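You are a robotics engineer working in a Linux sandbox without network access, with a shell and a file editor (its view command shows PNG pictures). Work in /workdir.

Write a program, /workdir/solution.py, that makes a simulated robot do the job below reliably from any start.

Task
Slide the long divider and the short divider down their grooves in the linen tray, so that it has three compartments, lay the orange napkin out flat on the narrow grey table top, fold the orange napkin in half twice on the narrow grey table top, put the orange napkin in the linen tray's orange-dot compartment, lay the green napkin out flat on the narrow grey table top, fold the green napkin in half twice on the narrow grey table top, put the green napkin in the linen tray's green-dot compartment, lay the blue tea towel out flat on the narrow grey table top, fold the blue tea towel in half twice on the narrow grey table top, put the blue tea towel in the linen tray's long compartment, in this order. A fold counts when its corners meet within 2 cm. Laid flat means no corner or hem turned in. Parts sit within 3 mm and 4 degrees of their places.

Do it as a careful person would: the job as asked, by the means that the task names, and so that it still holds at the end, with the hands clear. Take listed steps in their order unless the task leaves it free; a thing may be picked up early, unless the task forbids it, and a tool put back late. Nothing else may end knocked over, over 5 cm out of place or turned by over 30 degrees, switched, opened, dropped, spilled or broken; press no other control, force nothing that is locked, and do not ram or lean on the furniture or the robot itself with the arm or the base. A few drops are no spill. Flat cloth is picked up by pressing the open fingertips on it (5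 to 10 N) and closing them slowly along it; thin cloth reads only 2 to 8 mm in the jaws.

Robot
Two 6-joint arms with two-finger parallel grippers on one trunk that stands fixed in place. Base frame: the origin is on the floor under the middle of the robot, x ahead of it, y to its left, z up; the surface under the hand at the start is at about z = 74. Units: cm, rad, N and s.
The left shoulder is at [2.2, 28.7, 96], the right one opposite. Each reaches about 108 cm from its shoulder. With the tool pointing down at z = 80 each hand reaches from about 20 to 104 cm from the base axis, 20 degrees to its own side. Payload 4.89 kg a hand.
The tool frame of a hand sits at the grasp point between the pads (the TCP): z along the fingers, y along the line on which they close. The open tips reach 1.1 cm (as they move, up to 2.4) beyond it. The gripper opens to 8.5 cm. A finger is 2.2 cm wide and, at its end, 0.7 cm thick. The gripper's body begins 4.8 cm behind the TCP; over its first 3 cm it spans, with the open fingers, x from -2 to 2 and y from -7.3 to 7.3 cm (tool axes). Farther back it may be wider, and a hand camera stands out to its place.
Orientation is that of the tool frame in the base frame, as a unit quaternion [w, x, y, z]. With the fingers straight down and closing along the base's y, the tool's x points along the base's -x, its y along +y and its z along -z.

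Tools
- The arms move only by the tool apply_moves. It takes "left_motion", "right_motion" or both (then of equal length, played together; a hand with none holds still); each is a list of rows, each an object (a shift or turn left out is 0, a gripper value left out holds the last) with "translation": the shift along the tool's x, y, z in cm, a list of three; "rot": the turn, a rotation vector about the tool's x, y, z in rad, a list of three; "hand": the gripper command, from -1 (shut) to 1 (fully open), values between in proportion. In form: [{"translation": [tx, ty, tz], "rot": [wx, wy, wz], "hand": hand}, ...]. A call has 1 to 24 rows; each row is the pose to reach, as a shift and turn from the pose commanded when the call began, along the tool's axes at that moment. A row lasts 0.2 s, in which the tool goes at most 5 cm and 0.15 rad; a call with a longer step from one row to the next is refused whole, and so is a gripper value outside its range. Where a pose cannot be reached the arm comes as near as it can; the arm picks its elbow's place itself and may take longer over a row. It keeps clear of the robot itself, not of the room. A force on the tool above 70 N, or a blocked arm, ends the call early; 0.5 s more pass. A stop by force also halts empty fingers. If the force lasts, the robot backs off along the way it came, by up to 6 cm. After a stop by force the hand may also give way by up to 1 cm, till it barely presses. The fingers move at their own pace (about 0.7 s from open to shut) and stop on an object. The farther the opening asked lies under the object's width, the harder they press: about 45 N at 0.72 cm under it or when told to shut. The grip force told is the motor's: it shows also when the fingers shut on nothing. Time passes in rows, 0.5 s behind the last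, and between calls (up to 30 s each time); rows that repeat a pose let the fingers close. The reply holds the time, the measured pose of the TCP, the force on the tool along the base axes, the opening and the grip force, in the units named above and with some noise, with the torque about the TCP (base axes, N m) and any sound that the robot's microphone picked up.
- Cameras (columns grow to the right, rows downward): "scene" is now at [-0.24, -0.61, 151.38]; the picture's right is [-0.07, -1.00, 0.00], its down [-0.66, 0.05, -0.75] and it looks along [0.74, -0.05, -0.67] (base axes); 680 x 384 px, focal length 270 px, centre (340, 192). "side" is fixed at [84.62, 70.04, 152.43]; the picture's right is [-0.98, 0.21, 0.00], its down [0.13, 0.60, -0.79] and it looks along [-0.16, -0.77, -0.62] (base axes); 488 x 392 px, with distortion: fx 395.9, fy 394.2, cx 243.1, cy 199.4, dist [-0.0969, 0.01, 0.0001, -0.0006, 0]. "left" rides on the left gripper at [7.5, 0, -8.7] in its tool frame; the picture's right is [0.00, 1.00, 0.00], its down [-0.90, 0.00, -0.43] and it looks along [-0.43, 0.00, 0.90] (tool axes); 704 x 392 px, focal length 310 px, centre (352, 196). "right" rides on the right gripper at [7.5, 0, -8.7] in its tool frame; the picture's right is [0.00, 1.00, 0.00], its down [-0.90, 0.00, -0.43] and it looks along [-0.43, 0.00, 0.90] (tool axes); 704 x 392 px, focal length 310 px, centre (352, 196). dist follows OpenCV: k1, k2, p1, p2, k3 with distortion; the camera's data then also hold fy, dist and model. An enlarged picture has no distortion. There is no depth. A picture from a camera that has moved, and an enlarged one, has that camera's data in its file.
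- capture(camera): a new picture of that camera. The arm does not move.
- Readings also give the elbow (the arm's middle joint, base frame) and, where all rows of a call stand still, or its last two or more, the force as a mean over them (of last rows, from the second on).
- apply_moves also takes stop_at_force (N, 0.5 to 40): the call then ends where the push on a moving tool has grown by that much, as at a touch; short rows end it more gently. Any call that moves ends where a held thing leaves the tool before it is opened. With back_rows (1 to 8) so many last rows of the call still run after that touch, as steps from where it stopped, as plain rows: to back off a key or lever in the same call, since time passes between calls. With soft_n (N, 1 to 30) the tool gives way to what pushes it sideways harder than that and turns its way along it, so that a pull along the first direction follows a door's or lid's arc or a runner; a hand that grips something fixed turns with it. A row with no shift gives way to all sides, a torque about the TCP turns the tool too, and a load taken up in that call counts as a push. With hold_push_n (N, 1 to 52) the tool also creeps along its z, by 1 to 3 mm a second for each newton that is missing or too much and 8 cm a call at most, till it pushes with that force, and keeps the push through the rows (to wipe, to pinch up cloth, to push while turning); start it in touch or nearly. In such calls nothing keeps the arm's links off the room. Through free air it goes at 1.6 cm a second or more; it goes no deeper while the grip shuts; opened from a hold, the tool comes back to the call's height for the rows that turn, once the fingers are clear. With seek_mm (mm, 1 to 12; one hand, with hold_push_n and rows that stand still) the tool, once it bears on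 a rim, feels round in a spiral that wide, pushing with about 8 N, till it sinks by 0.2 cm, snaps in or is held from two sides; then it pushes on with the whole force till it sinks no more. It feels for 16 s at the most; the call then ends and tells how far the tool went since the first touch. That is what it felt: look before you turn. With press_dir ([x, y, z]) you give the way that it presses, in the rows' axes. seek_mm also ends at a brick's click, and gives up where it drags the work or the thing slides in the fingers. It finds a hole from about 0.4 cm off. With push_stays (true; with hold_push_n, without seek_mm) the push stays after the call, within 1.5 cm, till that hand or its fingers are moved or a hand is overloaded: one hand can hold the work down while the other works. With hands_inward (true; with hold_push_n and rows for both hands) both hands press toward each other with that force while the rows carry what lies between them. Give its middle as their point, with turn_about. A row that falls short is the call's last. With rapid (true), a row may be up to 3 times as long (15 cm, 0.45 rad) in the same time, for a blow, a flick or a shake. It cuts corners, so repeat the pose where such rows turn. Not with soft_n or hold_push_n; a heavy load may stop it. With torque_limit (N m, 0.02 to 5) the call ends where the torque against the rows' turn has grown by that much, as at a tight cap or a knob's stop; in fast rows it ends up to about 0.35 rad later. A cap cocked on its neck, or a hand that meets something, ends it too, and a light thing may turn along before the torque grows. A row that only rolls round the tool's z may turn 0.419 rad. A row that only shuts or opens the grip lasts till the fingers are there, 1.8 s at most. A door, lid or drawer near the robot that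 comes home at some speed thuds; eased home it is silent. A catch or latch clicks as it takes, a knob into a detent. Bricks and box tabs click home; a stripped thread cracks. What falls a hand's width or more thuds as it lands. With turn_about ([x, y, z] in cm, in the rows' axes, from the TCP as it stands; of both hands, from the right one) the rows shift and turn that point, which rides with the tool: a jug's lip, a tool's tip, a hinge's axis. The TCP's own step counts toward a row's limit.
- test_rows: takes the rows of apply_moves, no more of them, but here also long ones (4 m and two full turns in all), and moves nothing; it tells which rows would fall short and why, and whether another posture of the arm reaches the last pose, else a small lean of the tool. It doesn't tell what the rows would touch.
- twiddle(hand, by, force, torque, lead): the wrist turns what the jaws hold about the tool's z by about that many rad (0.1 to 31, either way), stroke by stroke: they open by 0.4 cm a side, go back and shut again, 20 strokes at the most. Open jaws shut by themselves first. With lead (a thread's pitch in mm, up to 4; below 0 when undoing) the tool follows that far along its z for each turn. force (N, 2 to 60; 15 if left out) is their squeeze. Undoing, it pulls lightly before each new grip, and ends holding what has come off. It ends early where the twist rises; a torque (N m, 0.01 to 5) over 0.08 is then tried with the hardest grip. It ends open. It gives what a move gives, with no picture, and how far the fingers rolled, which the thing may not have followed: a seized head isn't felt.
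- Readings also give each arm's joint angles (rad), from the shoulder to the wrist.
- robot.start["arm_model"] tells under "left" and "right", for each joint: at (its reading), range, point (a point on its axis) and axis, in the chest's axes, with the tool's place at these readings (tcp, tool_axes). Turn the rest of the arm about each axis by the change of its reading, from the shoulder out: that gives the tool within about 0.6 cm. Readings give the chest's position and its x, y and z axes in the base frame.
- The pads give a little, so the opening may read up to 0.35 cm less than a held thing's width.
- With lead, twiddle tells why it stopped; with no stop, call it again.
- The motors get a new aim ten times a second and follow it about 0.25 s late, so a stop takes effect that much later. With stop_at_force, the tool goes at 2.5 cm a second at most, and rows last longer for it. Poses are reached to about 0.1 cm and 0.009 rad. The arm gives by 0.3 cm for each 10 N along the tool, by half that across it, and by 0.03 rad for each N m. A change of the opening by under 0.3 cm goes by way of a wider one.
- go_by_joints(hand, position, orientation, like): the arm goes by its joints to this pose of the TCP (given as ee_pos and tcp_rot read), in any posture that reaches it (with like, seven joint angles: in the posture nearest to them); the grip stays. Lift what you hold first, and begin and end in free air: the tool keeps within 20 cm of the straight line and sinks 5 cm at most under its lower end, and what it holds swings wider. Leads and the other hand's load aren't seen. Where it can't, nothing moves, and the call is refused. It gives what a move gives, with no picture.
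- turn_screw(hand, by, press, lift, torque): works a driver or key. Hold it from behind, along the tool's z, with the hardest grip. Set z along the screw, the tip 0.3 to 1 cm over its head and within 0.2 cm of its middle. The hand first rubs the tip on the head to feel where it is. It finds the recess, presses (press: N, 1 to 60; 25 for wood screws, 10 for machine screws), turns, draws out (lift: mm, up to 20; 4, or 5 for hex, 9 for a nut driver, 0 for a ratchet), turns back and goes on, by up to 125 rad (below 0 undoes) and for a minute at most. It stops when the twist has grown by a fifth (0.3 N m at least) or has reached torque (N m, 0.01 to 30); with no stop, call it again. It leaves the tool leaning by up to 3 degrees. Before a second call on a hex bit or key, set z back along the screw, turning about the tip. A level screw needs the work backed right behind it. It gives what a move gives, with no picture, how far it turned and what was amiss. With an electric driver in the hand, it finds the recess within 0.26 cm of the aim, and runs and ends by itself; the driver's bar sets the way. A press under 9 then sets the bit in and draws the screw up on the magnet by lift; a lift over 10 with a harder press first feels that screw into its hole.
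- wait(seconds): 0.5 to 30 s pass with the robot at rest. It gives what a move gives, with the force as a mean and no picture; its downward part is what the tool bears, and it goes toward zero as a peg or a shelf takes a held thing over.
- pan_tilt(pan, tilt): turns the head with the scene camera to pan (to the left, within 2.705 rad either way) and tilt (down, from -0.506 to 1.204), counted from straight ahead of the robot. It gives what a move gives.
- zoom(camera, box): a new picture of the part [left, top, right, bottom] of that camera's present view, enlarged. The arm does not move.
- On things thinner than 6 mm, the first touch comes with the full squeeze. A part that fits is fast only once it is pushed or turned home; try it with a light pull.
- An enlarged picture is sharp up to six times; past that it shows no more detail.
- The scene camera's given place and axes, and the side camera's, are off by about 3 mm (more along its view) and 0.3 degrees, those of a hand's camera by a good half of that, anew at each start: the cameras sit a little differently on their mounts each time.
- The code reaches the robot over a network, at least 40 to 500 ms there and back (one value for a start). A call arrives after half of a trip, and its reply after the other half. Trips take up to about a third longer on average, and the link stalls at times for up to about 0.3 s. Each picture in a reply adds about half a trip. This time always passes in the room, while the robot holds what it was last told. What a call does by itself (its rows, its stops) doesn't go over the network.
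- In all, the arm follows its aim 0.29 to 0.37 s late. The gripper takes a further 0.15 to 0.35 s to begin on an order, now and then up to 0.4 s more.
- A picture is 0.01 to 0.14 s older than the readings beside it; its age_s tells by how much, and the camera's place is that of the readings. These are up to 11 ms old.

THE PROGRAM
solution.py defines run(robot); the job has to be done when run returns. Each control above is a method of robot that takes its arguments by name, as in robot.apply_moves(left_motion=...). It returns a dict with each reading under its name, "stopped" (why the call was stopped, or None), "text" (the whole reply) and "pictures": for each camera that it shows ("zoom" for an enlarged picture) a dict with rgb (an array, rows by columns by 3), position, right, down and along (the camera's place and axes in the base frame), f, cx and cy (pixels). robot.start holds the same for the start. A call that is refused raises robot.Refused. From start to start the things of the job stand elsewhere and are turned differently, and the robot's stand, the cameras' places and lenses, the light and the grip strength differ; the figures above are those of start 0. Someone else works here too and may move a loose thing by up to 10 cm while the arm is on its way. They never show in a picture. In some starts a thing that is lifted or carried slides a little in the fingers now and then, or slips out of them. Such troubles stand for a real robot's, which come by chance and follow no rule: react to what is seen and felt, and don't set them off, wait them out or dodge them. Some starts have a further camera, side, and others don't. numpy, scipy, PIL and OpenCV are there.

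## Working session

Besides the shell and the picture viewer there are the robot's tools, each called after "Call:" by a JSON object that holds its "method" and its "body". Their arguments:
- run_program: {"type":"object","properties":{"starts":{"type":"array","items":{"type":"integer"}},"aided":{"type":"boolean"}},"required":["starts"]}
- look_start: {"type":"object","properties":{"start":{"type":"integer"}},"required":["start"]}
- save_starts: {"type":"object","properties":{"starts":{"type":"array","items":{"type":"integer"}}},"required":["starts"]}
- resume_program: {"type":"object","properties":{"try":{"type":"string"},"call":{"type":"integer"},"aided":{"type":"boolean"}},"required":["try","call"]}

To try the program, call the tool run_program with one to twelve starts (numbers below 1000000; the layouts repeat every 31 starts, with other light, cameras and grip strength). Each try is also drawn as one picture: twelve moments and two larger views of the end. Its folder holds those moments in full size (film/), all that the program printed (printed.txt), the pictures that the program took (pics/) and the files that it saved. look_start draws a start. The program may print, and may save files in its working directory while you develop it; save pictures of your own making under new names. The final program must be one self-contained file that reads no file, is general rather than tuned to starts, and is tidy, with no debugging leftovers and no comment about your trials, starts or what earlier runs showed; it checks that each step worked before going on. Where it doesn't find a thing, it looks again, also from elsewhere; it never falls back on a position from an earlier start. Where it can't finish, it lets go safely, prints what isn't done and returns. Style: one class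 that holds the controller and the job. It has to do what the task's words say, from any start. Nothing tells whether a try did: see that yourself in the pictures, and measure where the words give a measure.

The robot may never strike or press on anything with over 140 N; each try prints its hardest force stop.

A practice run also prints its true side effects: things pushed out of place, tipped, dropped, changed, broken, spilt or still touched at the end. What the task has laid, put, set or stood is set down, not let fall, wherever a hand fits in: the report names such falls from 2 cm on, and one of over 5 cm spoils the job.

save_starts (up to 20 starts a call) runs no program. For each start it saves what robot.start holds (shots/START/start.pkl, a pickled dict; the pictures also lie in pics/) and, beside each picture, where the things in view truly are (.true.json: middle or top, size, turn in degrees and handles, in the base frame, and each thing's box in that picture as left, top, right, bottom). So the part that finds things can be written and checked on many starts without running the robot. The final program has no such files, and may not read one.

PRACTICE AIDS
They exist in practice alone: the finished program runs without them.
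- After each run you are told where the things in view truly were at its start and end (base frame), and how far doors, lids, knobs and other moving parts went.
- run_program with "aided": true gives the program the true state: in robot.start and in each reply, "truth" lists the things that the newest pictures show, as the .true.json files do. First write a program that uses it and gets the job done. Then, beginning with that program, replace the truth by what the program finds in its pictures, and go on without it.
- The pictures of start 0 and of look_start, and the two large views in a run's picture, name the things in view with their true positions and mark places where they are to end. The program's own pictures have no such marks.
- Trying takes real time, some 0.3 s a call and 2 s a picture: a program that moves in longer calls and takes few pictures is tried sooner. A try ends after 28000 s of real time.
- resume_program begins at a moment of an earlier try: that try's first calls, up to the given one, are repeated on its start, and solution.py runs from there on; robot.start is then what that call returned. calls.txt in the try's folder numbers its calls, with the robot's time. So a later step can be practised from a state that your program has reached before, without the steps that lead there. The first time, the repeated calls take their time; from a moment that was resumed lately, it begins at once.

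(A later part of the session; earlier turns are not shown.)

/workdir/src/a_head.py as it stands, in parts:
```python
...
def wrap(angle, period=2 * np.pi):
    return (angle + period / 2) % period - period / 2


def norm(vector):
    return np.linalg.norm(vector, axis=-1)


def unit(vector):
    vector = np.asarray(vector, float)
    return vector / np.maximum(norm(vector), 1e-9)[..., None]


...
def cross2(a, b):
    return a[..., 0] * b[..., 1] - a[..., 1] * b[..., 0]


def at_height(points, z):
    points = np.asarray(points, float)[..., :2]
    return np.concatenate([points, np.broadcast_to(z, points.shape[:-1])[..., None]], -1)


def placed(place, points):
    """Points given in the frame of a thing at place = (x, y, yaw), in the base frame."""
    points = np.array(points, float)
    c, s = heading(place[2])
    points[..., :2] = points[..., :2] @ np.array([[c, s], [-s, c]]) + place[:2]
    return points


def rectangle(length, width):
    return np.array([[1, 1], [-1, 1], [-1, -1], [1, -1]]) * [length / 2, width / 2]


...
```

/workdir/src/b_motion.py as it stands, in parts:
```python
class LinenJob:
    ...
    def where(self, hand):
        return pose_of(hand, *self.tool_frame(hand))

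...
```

View /tmp/m.png

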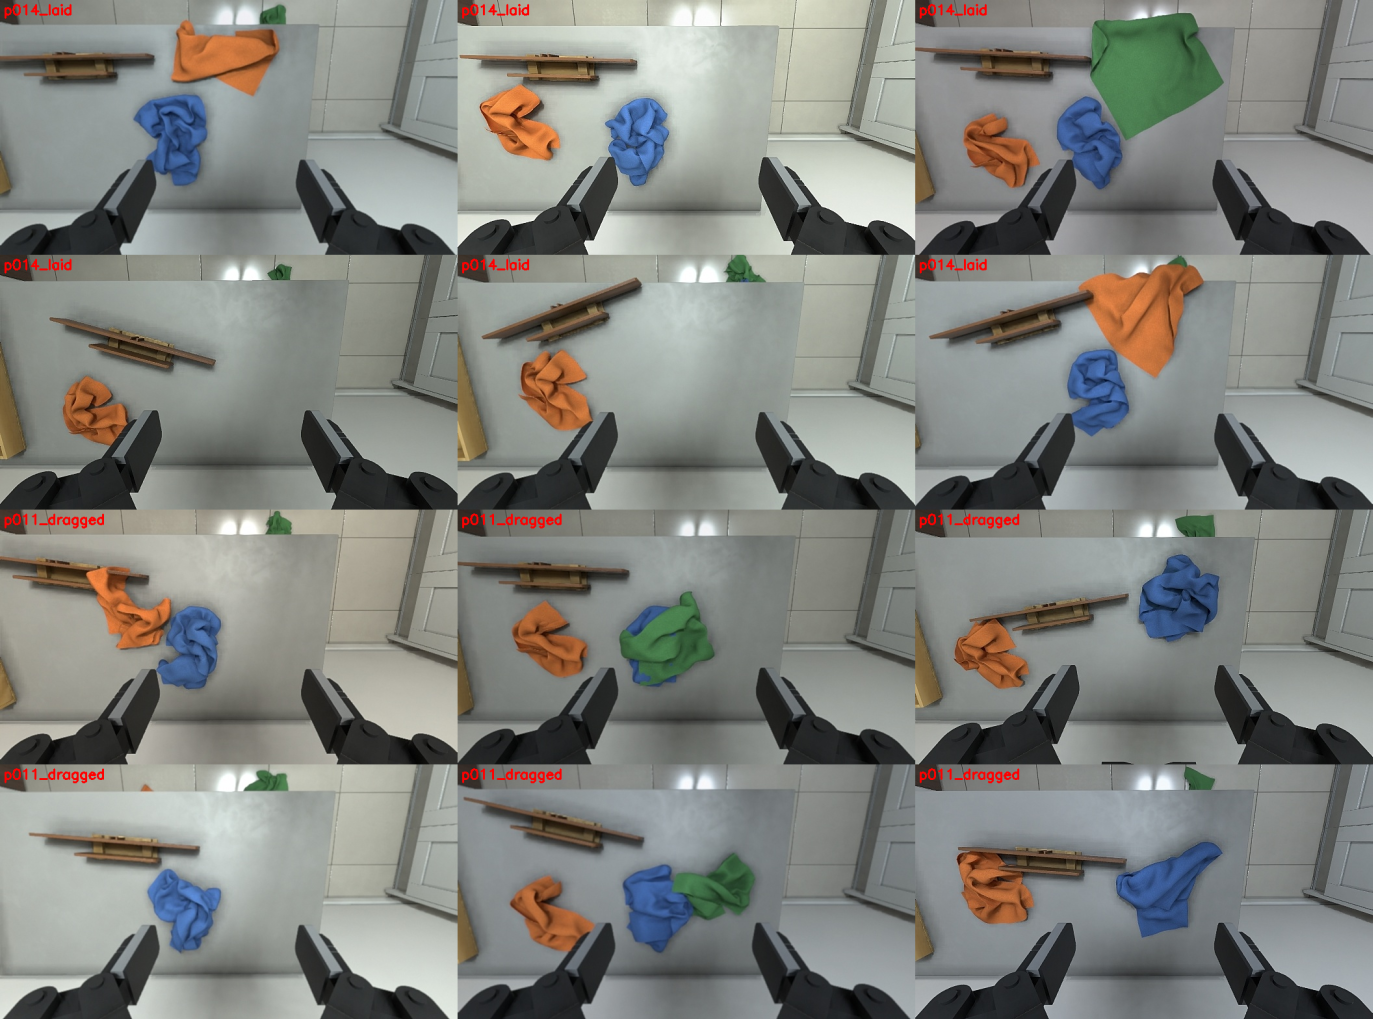

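```bash
cd /workdir && cat > src/a_view.py <<'E'


# ---------------------------------------------------------------- pictures

COLOURS = {                   # ranges of hue and saturation
    "wood": ((29, 66), (0.24, 0.8)),
    "brown": ((8, 29), (0.22, 0.64)),
    "orange": ((8, 30.5), (0.42, 1.0)),
    "green": ((85, 165), (0.22, 1.0)),
    "blue": ((207, 250), (0.28, 1.0)),
}


def white_balance(rgb):
    """Channel gains that turn the nearly grey parts of a picture grey."""
    pixels = rgb[::3, ::3].reshape(-1, 3).astype(np.float32)
    pixels = pixels[(pixels.min(1) > 50) & (pixels.max(1) < 235)]
    gains = np.ones(3, np.float32)
    for limit in (0.3, 0.12):
        greys = pixels * gains
        greys = greys[greys.min(1) > (1 - limit) * greys.max(1)]
        if len(greys) > 100:
            gains /= np.median(greys / greys.mean(1, keepdims=True), 0)
    return gains


class View:
    """A picture with its camera. `mount` corrects the camera's place (a shift and a turn)."""

    def __init__(self, picture, white, mount):
        self.rgb = picture["rgb"].astype(np.float32) * white / 255
        smooth = cv2.GaussianBlur(self.rgb, (0, 0), 0.7)
        self.hue, self.saturation, self.value = cv2.split(cv2.cvtColor(smooth, cv2.COLOR_RGB2HSV))
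        red, green, blue = cv2.split(smooth)
        self.chroma = (red - green, (red + green) / 2 - blue)
        self.focal = picture["f"]
        self.centre = np.array([picture["cx"], picture["cy"]]) - 0.5
        self.told_position = np.array(picture["position"], float)
        self.told_axes = np.array([picture[k] for k in ("right", "down", "along")], float).T
        self.clear = np.ones(self.hue.shape, bool)
        self.correct(mount)

    def correct(self, mount):
        self.position = self.told_position + self.told_axes @ mount[:3]
        self.axes = self.told_axes @ Rotation.from_rotvec(mount[3:]).as_matrix()

    def project(self, points):
        local = (np.asarray(points) - self.position) @ self.axes
        return self.centre + self.focal * local[..., :2] / np.maximum(local[..., 2:], 1e-3)

    def rays(self, pixels):
        return unit(at_height((np.asarray(pixels) - self.centre) / self.focal, 1.0) @ self.axes.T)

    def on_plane(self, pixels, z):
        rays = self.rays(pixels)
        return self.position[:2] + rays[..., :2] * (z - self.position[2]) / np.minimum(rays[..., 2:], -1e-3)

    def sample(self, image, pixels, outside=0.0):
        coordinates = np.moveaxis(np.asarray(pixels)[..., ::-1], -1, 0)
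        return ndimage.map_coordinates(np.asarray(image, np.float32), coordinates, order=1, cval=outside)

    def sees(self, points):
        return self.sample(self.clear, self.project(points)) > 0.5

    def mask(self, colour):
        (hue_from, hue_to), (least, most) = COLOURS[colour]
        return ((self.hue >= hue_from) & (self.hue <= hue_to) & (self.value > 0.08)
                & (self.saturation >= least) & (self.saturation <= most))

    def share(self, colour, points):
        """The share of these points that shows this colour."""
        return self.sample(self.mask(colour), self.project(points)).mean()

    def hide_fingers(self):
        """Marks where a hand camera's own open fingers cover the picture."""
        rays = (np.stack(np.indices(self.hue.shape)[::-1], -1) - self.centre) / self.focal
        across, down = abs(rays[..., 0]), rays[..., 1]
        self.clear &= (across < 0.33) | (down < np.clip(0.13 + 0.75 * (across - 0.45), 0.13, 0.42))

    def hide_spheres(self, centres, radii):
        rays = self.rays(np.stack(np.indices(self.hue.shape)[::-1], -1))
        for offset, radius in zip(centres - self.position, radii):
            self.clear &= rays @ offset < np.sqrt(max(offset @ offset - radius ** 2, 0))


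# ---------------------------------------------------------------- finding rigid things

CELL = 0.25                   # of the maps of the table
MAP_ORIGIN = np.array([52.0, -110.0])
MAP = np.stack(np.meshgrid(np.arange(240), np.arange(640), indexing="ij"), -1) * CELL + MAP_ORIGIN


def beyond(place, size, points):
    """How far points lie outside a rectangle; below zero inside it."""
    local = placed([0, 0, -place[2]], np.asarray(points)[..., :2] - place[:2])
    return (abs(local) - np.array(size[:2]) / 2).max(-1)


def colour_map(views, colour, z):
    """For each cell of the map, how well the views agree that it has this colour at height z."""
    points = at_height(MAP, z)
    total, count = np.full(MAP.shape[:2], 0.0005), np.full(MAP.shape[:2], 0.001)
    for view in views:
        seen = view.sees(points)
        total += seen * view.sample(view.mask(colour), view.project(points))
        count += seen
    return (total / count).astype(np.float32)


def match_rectangle(image, size, margin, step):
    """The place where a rectangle stands out best from its surroundings in a map, and how well."""
    half = int((np.hypot(*size[:2]) / 2 + margin + 2) / CELL)
    points = np.stack(np.mgrid[-half:half + 1, -half:half + 1], -1) * CELL
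    best = (-np.inf, None)
    for yaw in np.arange(0, np.pi, step):
        distance = beyond(np.array([0, 0, yaw]), size, points)
        inside = (distance < 0.05) & (distance > -3)
        outside = (distance > margin) & (distance < margin + 1.5)
        kernel = (inside / inside.sum() - outside / outside.sum()).astype(np.float32)
        scores = cv2.filter2D(image, -1, kernel, borderType=cv2.BORDER_REPLICATE)
        cell = np.unravel_index(scores.argmax(), scores.shape)
        if scores[cell] > best[0]:
            best = (scores[cell], np.append(MAP[cell], yaw))
    return best[1], best[0]


def box_outline(view, place, size, low, high):
    """Points on the edges that bound a box in a view, and the edges' directions, in its frame."""
    corners = rectangle(*size)
    camera = placed([0, 0, -place[2]], view.position[:2] - place[:2])
    points, directions = [], []
    for start, end in zip(corners, np.roll(corners, -1, 0)):
        count = max(int(norm(end - start)), 5)
        along = start + np.linspace(0, 1, count + 4)[2:-2, None] * (end - start)
        points.append(at_height(along, high if cross2(end - start, camera - start) > 0 else low))
        directions.append(at_height(np.tile(unit(end - start), (count, 1)), 0.0))
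    return np.concatenate(points), np.concatenate(directions)


def find_edges(view, points, directions, reach):
    """The strongest changes of colour within `reach` cm across a line through each point.
    Returns which points have one, its pixels, and the lines' normals in the picture."""
    pixels = view.project(points)
    normals = unit(view.project(points + 0.1 * directions) - pixels)[:, ::-1] * [1, -1]
    scale = view.focal / norm(points - view.position)
    offsets = np.linspace(-1, 1, 61) * (reach * scale[:, None] + 2)
    lines = pixels[:, None] + offsets[..., None] * normals[:, None]
    profiles = np.stack([view.sample(channel, lines, np.nan) for channel in view.chroma], -1)
    slopes = np.nan_to_num(norm(np.gradient(profiles, axis=1))) / np.diff(offsets)[:, :1]
    peak = slopes.max(1, keepdims=True)
    near = abs(offsets - np.take_along_axis(offsets, slopes.argmax(1)[:, None], 1)) < 2
    weights = np.maximum(slopes - 0.5 * peak, 0) * near + 1e-12
    found = (peak[:, 0] > 0.012) & (view.sample(view.clear, lines).min(1) > 0.5)
    shift = (weights * offsets).sum(1) / weights.sum(1)
    return found, (pixels + shift[:, None] * normals)[found], normals[found]


def fit_box(views, place, size, low, high, reaches, mount=None):
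    """Refines a box's place on its edges in the views, and with it the camera's mount if one is
    given. Returns the place and the share of the edges that fit."""
    def misses(values):
        result = []
        for view, points, pixels, normals in edges:
            if mount is not None:
                view.correct(values[3:] * spread)
            result.append(((view.project(placed(values, points)) - pixels) * normals).sum(1))
        return np.concatenate(result + [0.01 * (values[:3] - place), values[3:]])

    spread = np.array([0.2] * 3 + [0.004] * 3)
    values = np.array(place if mount is None else [*place, *(mount / spread)], float)
    for reach in reaches:
        edges, total = [], 0
        for view in views:
            points, directions = box_outline(view, values, size, low, high)
            found, pixels, normals = find_edges(view, placed(values, points),
                                                placed([0, 0, values[2]], directions), reach)
            edges.append((view, points[found], pixels, normals))
            total += len(points)
        values = least_squares(misses, values, loss="cauchy", f_scale=0.3 + 3 * reach, x_scale="jac").x
    fitting = (abs(misses(values)[:-len(values)]) < 1.2).sum() / total
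    if mount is not None:
        mount[:] = values[3:] * spread
    return values[:3], fitting
E
cat > dev/lib.py <<'E'
import sys,glob,json,cv2,numpy as np,time
def load(*parts):
    g={}
    exec(compile(''.join(open(f'/workdir/src/{p}.py').read() for p in parts),'lib','exec'),g); return g
def pic(path):
    m=json.load(open(path[:-4]+'.json')); m['rgb']=cv2.imread(path)[:,:,::-1].copy(); return m
E
cat > dev/t_rigid.py <<'E'
from lib import *
globals().update(load('a_head','a_view'))
np.set_printoptions(precision=3,suppress=True,linewidth=200)
def V(k,n,mount=None):
    m=pic(glob.glob(f'/workdir/runs/006_start{k}/p{n:03d}*.png')[0]); v=View(m,np.array(m['white'],np.float32),np.zeros(6) if mount is None else mount); v.hide_fingers(); v.truth=m['truth']; return v
def err(p,t,per): return np.array([p[0]-t['centre'][0],p[1]-t['centre'][1],np.degrees(wrap(p[2]-np.radians(t['yaw']),per))])
for k in (0,3,6,7,8,9,10,12,14):
    o=[V(k,1),V(k,2)]; T=o[1].truth; t=time.time()
    p,s=match_rectangle(colour_map(o[1:],'wood',79),(38,36.8),0.7,0.06)
    y0=np.radians(T['linen tray']['yaw']); p[2]=y0+wrap(p[2]-y0,np.pi/2)
    print(k,'tray',err(p,T['linen tray'],np.pi),round(s,2),round(time.time()-t,2))
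    vs=[o[1]]+[V(k,n) for n in (4,5,6)]
    for v in vs:
        q,f=fit_box([v],p,(38,36.8),74,79,(1.5,0.6,0.3)); print('    single',err(q,T['linen tray'],np.pi),round(f,2))
    mount=np.zeros(6); t=time.time()
    q,f=fit_box(vs,p,(38,36.8),74,79,(1.5,0.6,0.3),mount); print('    joint ',err(q,T['linen tray'],np.pi),round(f,2),mount[:3],np.degrees(mount[3:]),round(time.time()-t,2))
    for name,L in (('long divider',35),('short divider',17.3)):
        t=time.time()
        im=colour_map(o,'brown',79.2); im[beyond(q,(38,36.8),MAP)<0]=0
        if L<20: im[beyond(pl,(35,0.6),MAP)<1.2]=0
        p,s=match_rectangle(im,(0.6,L),0.9,0.025)
        if L>20: pl=p
        r,f=fit_box([V(k,11,mount)],p,(0.6,L),79.3,79.3,(1.0,0.4,0.2))
        print('  ',name,err(p,T[name],np.pi),round(s,2),'fine',err(r,T[name],np.pi),round(f,2),round(time.time()-t,2))
E
cd dev && python3 t_rigid.py
```

```text
0 tray [ 0.05  -0.25  -1.619] 0.88 0.56
    single [0.073 0.021 0.198] 0.96
    single [0.034 0.007 0.138] 0.61
    single [0.016 0.024 0.114] 0.61
    single [-0.043  0.01   0.144] 0.61
    joint  [0.003 0.002 0.227] 0.7 [-0.037  0.216 -0.043] [ 0.257  0.018 -0.028] 0.04
   long divider [ 0.3   -0.2    0.432] 0.95 fine [-0.272 -0.21   0.098] 0.31 1.02
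   short divider [-3.65   9.45  -1.951] 0.92 fine [-4.055  9.368 -4.799] 0.18 1.11
3 tray [ 0.05  -0.1    1.506] 0.89 0.55
    single [ 0.139 -0.178  0.095] 0.93
    single [-0.12   0.014  0.064] 0.54
    single [ 0.028 -0.144  0.037] 0.55
    single [0.156 0.033 0.111] 0.55
    joint  [ 0.019  0.007 -0.031] 0.65 [-0.078 -0.079 -0.059] [-0.01   0.226  0.198] 0.04
   long divider [ 0.1   -0.45   1.185] 0.95 fine [-0.356 -0.41   0.022] 0.26 0.98
   short divider [-2.6    9.85   1.185] 0.9 fine [-3.267  9.707 -1.109] 0.3 1.07
6 tray [-0.3   -0.1   -1.932] 0.89 0.54
    single [-0.13  -0.024 -0.511] 0.91
    single [ 0.078 -0.046 -0.093] 0.45
    single [-0.066  0.133 -0.228] 0.5
    single [-0.157 -0.003 -0.193] 0.49
    joint  [-0.04  -0.007 -0.496] 0.64 [-0.186  0.04   0.211] [-0.033  0.145  0.018] 0.04
   long divider [ 0.25  -0.8   -0.838] 0.92 fine [-0.384 -0.099 -0.186] 0.34 0.99
   short divider [-4.6    8.2   -0.838] 0.93 fine [-5.275  8.236 -1.405] 0.36 1.07
7 tray [ 0.1   -0.2   -1.181] 0.85 0.53
    single [ 0.195 -0.186 -0.049] 0.62
    single [-0.414  0.024  0.092] 0.36
    single [-0.152 -0.43   0.029] 0.36
    single [ 0.308 -0.189  0.092] 0.36
    joint  [-0.06  -0.064  0.046] 0.72 [-0.014  0.    -0.517] [0.091 0.103 0.017] 0.04
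   long divider [ 0.2   -0.3    0.185] 0.94 fine [ 0.003  0.443 -1.062] 0.39 0.95
   short divider [-3.     9.9    3.049] 0.92 fine [-3.416  9.66   0.474] 0.52 1.03
8 tray [-0.05   0.1    0.381] 0.93 0.52
    single [-0.093  0.093  0.391] 0.95
    single [ 0.102 -0.011  0.59 ] 0.52
    single [-0.013  0.111  0.396] 0.54
    single [-0.117  0.049  0.578] 0.51
    joint  [-0.007  0.009  0.399] 0.69 [ 0.022 -0.003  0.192] [-0.031 -0.104 -0.061] 0.04
   long divider [ 0.3   -0.15  -0.676] 0.86 fine [-0.301 -0.31  -0.074] 0.28 0.96
   short divider [-5.8    8.7   -0.676] 0.85 fine [-6.505  8.521 -0.265] 0.3 1.08
9 tray [-0.1   -0.25  -0.619] 0.92 0.54
    single [ 0.147 -0.08  -0.022] 0.93
    single [-0.073  0.007  0.036] 0.59
    single [ 0.077 -0.036 -0.099] 0.6
    single [0.063 0.085 0.106] 0.59
    joint  [0.007 0.04  0.175] 0.68 [-0.05  -0.021  0.015] [ 0.092  0.175 -0.153] 0.04
   long divider [ 0.3   -1.2    0.617] 0.77 fine [ 0.3   -1.2    0.617] 0.0 0.94
   short divider [-0.15   0.    -0.951] 0.94 fine [ 0.738 -0.028 -0.855] 0.25 1.03
10 tray [ 0.05  -0.05   0.819] 0.91 0.54
    single [0.219 0.051 0.213] 0.9
    single [-0.031 -0.154  0.237] 0.57
    single [0.16  0.021 0.121] 0.61
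    single [ 0.156  0.302 -0.342] 0.43
    joint  [-0.018  0.036  0.246] 0.68 [-0.049 -0.126  0.049] [ 0.091  0.039 -0.079] 0.04
   long divider [ 0.3   -0.45   0.617] 0.96 fine [0.062 0.274 1.931] 0.38 0.96
   short divider [-2.9    9.5    0.617] 0.93 fine [-3.111  8.657 -0.905] 0.48 1.02
12 tray [-0.25   0.25  -0.305] 0.82 0.53
    single [-0.274  0.083  0.058] 0.55
    single [0.045 0.239 0.592] 0.25
    single [-0.176 -0.03   0.578] 0.26
    single [ 0.074 -0.139  0.385] 0.28
    joint  [0.051 0.018 0.058] 0.72 [ 0.068  0.273 -0.232] [-0.15  -0.06  -0.106] 0.04
   long divider [ 0.4    0.25  -0.248] 0.92 fine [-0.192  0.303 -0.284] 0.3 0.96
   short divider [-4.3   -9.35  -0.248] 0.91 fine [-4.805 -9.071 -0.003] 0.39 1.03
14 tray [-0.1   -0.05   0.875] 0.86 0.52
    single [ 0.066 -0.106 -0.36 ] 0.63
    single [-0.208  0.307 -0.199] 0.37
    single [-0.375 -0.255 -0.395] 0.36
    single [ 0.305 -0.073  0.515] 0.18
    joint  [ 0.037  0.002 -0.306] 0.72 [-0.057  0.236 -0.414] [0.094 0.135 0.091] 0.04
   long divider [ 0.25 -0.15  0.32] 0.9 fine [0.058 0.259 0.894] 0.39 0.95
   short divider [-4.7  -9.65  0.32] 0.89 fine [-4.977 -8.075  3.843] 0.34 1.05
```

```bash
cd /workdir && cat > /tmp/c.py <<'E'
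import cv2,glob,numpy as np
ims=[]
for k in (0,3,7):
    im=cv2.imread(glob.glob(f'runs/006_start{k}/p011*.png')[0])
    ims.append(np.hstack([cv2.resize(im[0:50,x:x+70],None,fx=7,fy=7,interpolation=cv2.INTER_NEAREST) for x in (55,570)]+[cv2.resize(im[55:105,215:275],None,fx=7,fy=7,interpolation=cv2.INTER_NEAREST)]))
cv2.imwrite('/tmp/m.png',np.vstack(ims))
E
python3 /tmp/c.py
```

```text
(no output)
```

View /tmp/m.png

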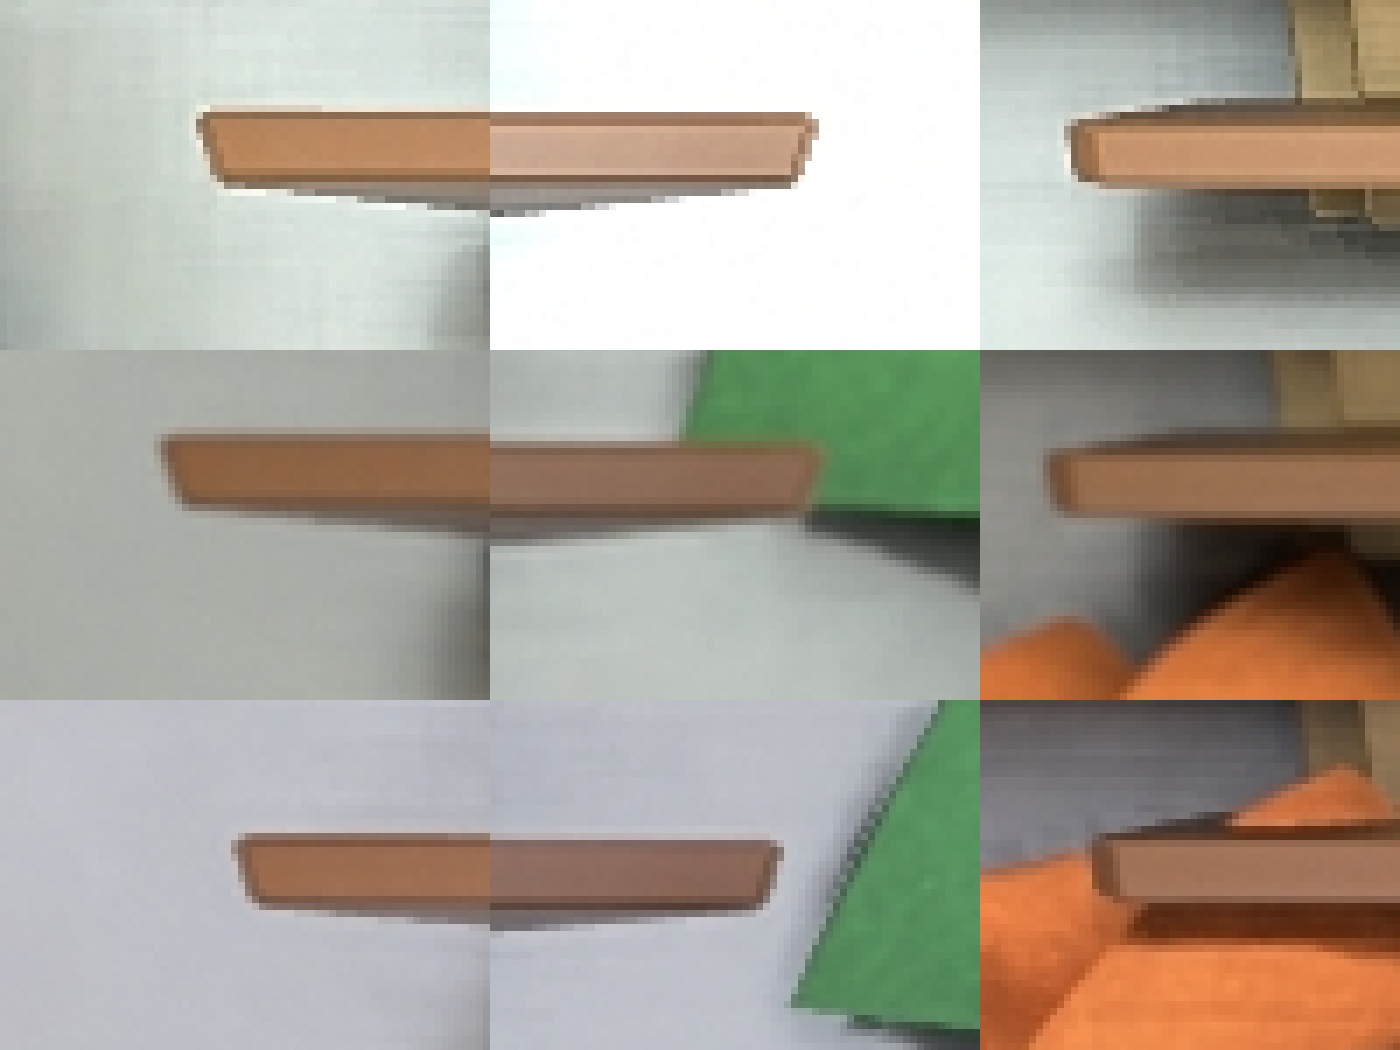

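```bash
cd /workdir && python3 - <<'E'
s=open('src/a_view.py').read()
i=s.index('def fit_box')
s=s[:i]+'''def fit_box(views, place, size, low, high, reaches, slack=0.02, mount=None):
    """Refines a box's place on its edges in the views, and with it the camera's mount if one is
    given. Its size may be off by about `slack`. Returns place, size and the share of edges that fit."""
    def misses(values):
        result = []
        for view, points, pixels, normals in edges:
            if mount is not None:
                view.correct(values[5:])
            model = placed(values, points * [*values[3:5], 1])
            result.append(((view.project(model) - pixels) * normals).sum(1))
        return np.concatenate(result + [(values - expected) / spread[:len(values)]])

    spread = np.array([100, 100, 100, slack, slack, 0.2, 0.2, 0.3, 0.004, 0.004, 0.004])
    values = np.array([*place, *size, *([] if mount is None else mount)], float)
    expected = np.where(np.arange(len(values)) < 5, values, 0)
    for reach in reaches:
        edges, total = [], 0
        for view in views:
            points, directions = box_outline(view, values, values[3:5], low, high)
            found, pixels, normals = find_edges(view, placed(values, points),
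                                                placed([0, 0, values[2]], directions), reach)
            edges.append((view, points[found] / [*values[3:5], 1], pixels, normals))
            total += len(points)
        values = least_squares(misses, values, loss="cauchy", f_scale=0.3 + 3 * reach, x_scale="jac").x
    fitting = (abs(misses(values)[:-len(values)]) < 1.2).sum() / total
    if mount is not None:
        mount[:] = values[5:]
    return values[:3], values[3:5], fitting
'''
open('src/a_view.py','w').write(s)
s=open('dev/t_rigid.py').read()
s=s.replace("q,f=fit_box([v]","q,_,f=fit_box([v]").replace("q,f=fit_box(vs,p,(38,36.8),74,79,(1.5,0.6,0.3),mount)","q,_,f=fit_box(vs,p,(38,36.8),74,79,(1.5,0.6,0.3),mount=mount)").replace("(35,0.6)","(0.6,35)")
s=s.replace("r,f=fit_box([V(k,11,mount)],p,(0.6,L),79.3,79.3,(1.0,0.4,0.2))","r,sz,f=fit_box([V(k,11,mount)],p,(0.6,L),79.1,79.1,(1.2,0.5,0.25),slack=0.5)").replace("round(f,2),round(time.time()-t,2))\n","round(f,2),round(time.time()-t,2),locals().get('sz'))\n")
s=s.replace("    for v in vs:\n","    for v in []:\n")
open('dev/t_rigid.py','w').write(s)
E
cd dev && python3 t_rigid.py
```

```text
0 tray [ 0.05  -0.25  -1.619] 0.88 0.55
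    joint  [0.003 0.003 0.225] 0.7 [-0.038  0.216 -0.042] [ 0.257  0.019 -0.026] 0.05
   long divider [ 0.3   -0.2    0.432] 0.95 fine [-0.001  0.168  0.097] 0.65 0.97 [ 0.001 35.   ]
   short divider [-0.15  -0.3   -1.951] 0.95 fine [0.331 0.043 0.087] 0.86 1.11 [ 0.001 16.779]
3 tray [ 0.05  -0.1    1.506] 0.89 0.58
    joint  [ 0.02   0.007 -0.022] 0.65 [-0.078 -0.084 -0.056] [-0.016  0.226  0.19 ] 0.05
   long divider [ 0.1   -0.45   1.185] 0.95 fine [-0.472 -1.512  0.046] 0.33 1.07 [ 0.6 35. ]
   short divider [-0.1   -0.15   1.185] 0.95 fine [ 0.477  0.026 -2.033] 0.57 1.11 [ 0.002 17.3  ]
6 tray [-0.3   -0.1   -1.932] 0.89 0.57
    joint  [-0.04  -0.008 -0.496] 0.64 [-0.173  0.043  0.224] [-0.03   0.131  0.011] 0.05
   long divider [ 0.25  -0.8   -0.838] 0.92 fine [-0.126  0.128 -0.195] 0.68 1.08 [ 0.    35.076]
   short divider [-0.1   -0.05   0.594] 0.94 fine [ 0.537 -0.176  1.416] 0.66 1.08 [ 0.001 17.3  ]
7 tray [ 0.1   -0.2   -1.181] 0.85 0.56
    joint  [-0.06  -0.064  0.05 ] 0.72 [-0.01   0.002 -0.517] [0.094 0.1   0.01 ] 0.05
   long divider [ 0.2   -0.3    0.185] 0.94 fine [-0.084 -0.143  0.267] 0.6 0.95 [ 0. 35.]
   short divider [-0.25   0.15   0.185] 0.93 fine [0.468 0.385 1.969] 0.7 0.95 [ 0.002 17.3  ]
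8 tray [-0.05   0.1    0.381] 0.93 0.47
    joint  [-0.007  0.009  0.394] 0.69 [ 0.021 -0.004  0.192] [-0.031 -0.102 -0.058] 0.04
   long divider [ 0.3   -0.15  -0.676] 0.86 fine [-0.088 -0.034 -0.076] 0.69 0.86 [ 0.    34.668]
   short divider [-0.3    0.45  -0.676] 0.94 fine [ 0.197  0.144 -0.109] 0.81 0.95 [ 0.    16.832]
9 tray [-0.1   -0.25  -0.619] 0.92 0.52
    joint  [0.006 0.04  0.186] 0.68 [-0.046 -0.019  0.018] [ 0.095  0.172 -0.163] 0.05
   long divider [ 0.3   -1.2    0.617] 0.78 fine [ 0.3   -1.2    0.617] 0.0 0.95 [ 0.6 35. ]
   short divider [-0.15   0.    -0.951] 0.94 fine [ 0.508  0.229 -1.081] 0.68 1.1 [ 0.003 17.3  ]
10 tray [ 0.05  -0.05   0.819] 0.91 0.56
    joint  [-0.019  0.036  0.251] 0.68 [-0.049 -0.125  0.052] [ 0.092  0.039 -0.083] 0.06
   long divider [ 0.3   -0.45   0.617] 0.96 fine [ 0.008 -0.196  0.596] 0.63 1.03 [ 0. 35.]
   short divider [-0.15   0.25   0.617] 0.95 fine [ 0.449 -0.771  0.738] 0.57 1.13 [ 0.001 17.3  ]
12 tray [-0.25   0.25  -0.305] 0.82 0.57
    joint  [0.051 0.017 0.06 ] 0.73 [ 0.067  0.268 -0.227] [-0.155 -0.059 -0.106] 0.06
   long divider [ 0.4    0.25  -0.248] 0.92 fine [-0.212  0.306 -0.284] 0.28 1.07 [ 0.6 35. ]
   short divider [-0.05   0.4   -0.248] 0.94 fine [0.622 0.353 1.046] 0.5 1.12 [ 0.002 17.3  ]
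14 tray [-0.1   -0.05   0.875] 0.86 0.6
    joint  [ 0.037  0.002 -0.311] 0.72 [-0.058  0.234 -0.412] [0.091 0.136 0.096] 0.05
   long divider [ 0.25 -0.15  0.32] 0.9 fine [-0.007  0.118 -0.398] 0.6 1.02 [ 0. 35.]
   short divider [-0.2  -0.65  0.32] 0.92 fine [ 0.486  0.149 -2.118] 0.57 1.08 [ 0.001 17.3  ]
```

```bash
cd /workdir && python3 - <<'E'
s=open('src/a_view.py').read()
i=s.index('def find_edges'); j=s.index('def fit_box')
s=s[:i]+'''def find_edges(view, points, directions, reach):
    """The strongest changes of colour within `reach` cm across an anticlockwise outline; a change
    from a woody colour to a paler one counts most. Returns which points have one, its pixels,
    and the outline's normals in the picture."""
    pixels = view.project(points)
    normals = unit(view.project(points + 0.1 * directions) - pixels)[:, ::-1] * [-1, 1]
    scale = view.focal / norm(points - view.position)
    offsets = np.linspace(-1, 1, 61) * (reach * scale[:, None] + 2)
    lines = pixels[:, None] + offsets[..., None] * normals[:, None]
    profiles = np.stack([view.sample(channel, lines, np.nan) for channel in view.chroma], -1)
    changes = np.nan_to_num(np.gradient(profiles, axis=1)) / np.diff(offsets)[:, :1, None]
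    slopes = norm(changes) * np.where(changes @ [1, 0.5] < 0, 1, 0.3)
    peak = slopes.max(1, keepdims=True)
    near = abs(offsets - np.take_along_axis(offsets, slopes.argmax(1)[:, None], 1)) < 2
    weights = np.maximum(slopes - 0.5 * peak, 0) * near + 1e-12
    found = (peak[:, 0] > 0.012) & (view.sample(view.clear, lines).min(1) > 0.5)
    shift = (weights * offsets).sum(1) / weights.sum(1)
    return found, (pixels + shift[:, None] * normals)[found], normals[found]


'''+s[j:]
open('src/a_view.py','w').write(s)
E
sed -i 's/(1.2,0.5,0.25)/(1.2,1.2,0.5,0.25)/' dev/t_rigid.py; cd dev && python3 t_rigid.py | grep -v tray
```

```text
    joint  [0.003 0.003 0.225] 0.7 [-0.038  0.216 -0.042] [ 0.257  0.019 -0.026] 0.05
   long divider [ 0.3   -0.2    0.432] 0.95 fine [0.295 0.027 0.079] 0.85 1.03 [ 0.592 34.699]
   short divider [-0.15  -0.3   -1.951] 0.95 fine [ 0.023 -0.013  0.102] 0.91 1.14 [ 0.62  17.105]
    joint  [ 0.02   0.007 -0.022] 0.65 [-0.078 -0.084 -0.056] [-0.016  0.226  0.19 ] 0.05
   long divider [ 0.1   -0.45   1.185] 0.95 fine [ 0.26  -0.069  0.004] 0.82 1.04 [ 0.608 34.722]
   short divider [-0.1   -0.15   1.185] 0.95 fine [ 0.047 -0.118 -0.019] 0.75 1.21 [ 0.864 17.055]
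    joint  [-0.04  -0.008 -0.496] 0.64 [-0.173  0.043  0.224] [-0.03   0.131  0.011] 0.05
   long divider [ 0.25  -0.8   -0.838] 0.92 fine [ 0.2   -0.025 -0.22 ] 0.85 1.04 [ 0.608 34.716]
   short divider [-0.1   -0.05   0.594] 0.94 fine [-0.    -0.102 -0.223] 0.82 1.18 [ 0.632 17.094]
    joint  [-0.06  -0.064  0.05 ] 0.72 [-0.01   0.002 -0.517] [0.094 0.1   0.01 ] 0.05
   long divider [ 0.2   -0.3    0.185] 0.94 fine [0.262 0.388 0.251] 0.8 1.07 [ 0.621 35.415]
   short divider [-0.25   0.15   0.185] 0.93 fine [ 0.029 -0.031  0.268] 0.77 1.2 [ 0.85  17.099]
    joint  [-0.007  0.009  0.394] 0.69 [ 0.021 -0.004  0.192] [-0.031 -0.102 -0.058] 0.05
   long divider [ 0.3   -0.15  -0.676] 0.86 fine [ 0.199  0.055 -0.125] 0.83 1.09 [ 0.601 34.699]
   short divider [-0.3    0.45  -0.676] 0.94 fine [-0.086  0.027 -0.042] 0.89 1.16 [ 0.62  17.099]
    joint  [0.006 0.04  0.186] 0.68 [-0.046 -0.019  0.018] [ 0.095  0.172 -0.163] 0.06
   long divider [ 0.3   -1.2    0.617] 0.78 fine [ 0.3   -1.2    0.617] 0.0 1.06 [ 0.6 35. ]
   short divider [-0.15   0.    -0.951] 0.94 fine [0.099 0.004 0.163] 0.8 1.13 [ 0.807 17.024]
    joint  [-0.024  0.034  0.277] 0.67 [-0.048 -0.116  0.057] [ 0.105  0.036 -0.097] 0.06
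   long divider [ 0.3   -0.45   0.617] 0.96 fine [ 0.332 -0.051  0.569] 0.82 1.06 [ 0.629 34.687]
   short divider [-0.15   0.25   0.617] 0.95 fine [ 0.097 -0.01   0.754] 0.86 1.14 [ 0.79  17.054]
    joint  [0.051 0.017 0.06 ] 0.73 [ 0.067  0.268 -0.227] [-0.155 -0.059 -0.106] 0.06
   long divider [ 0.4    0.25  -0.248] 0.92 fine [ 0.359 -0.069 -0.3  ] 0.85 1.08 [ 0.605 34.629]
   short divider [-0.05   0.4   -0.248] 0.94 fine [ 0.179  0.015 -0.25 ] 0.79 1.17 [ 0.883 17.006]
    joint  [ 0.037  0.002 -0.311] 0.72 [-0.058  0.234 -0.412] [0.091 0.136 0.096] 0.06
   long divider [ 0.25 -0.15  0.32] 0.9 fine [ 0.273 -0.079 -0.421] 0.85 1.12 [ 0.613 34.686]
   short divider [-0.2  -0.65  0.32] 0.92 fine [-0.035 -0.023 -0.4  ] 0.82 1.24 [ 0.653 17.078]
```

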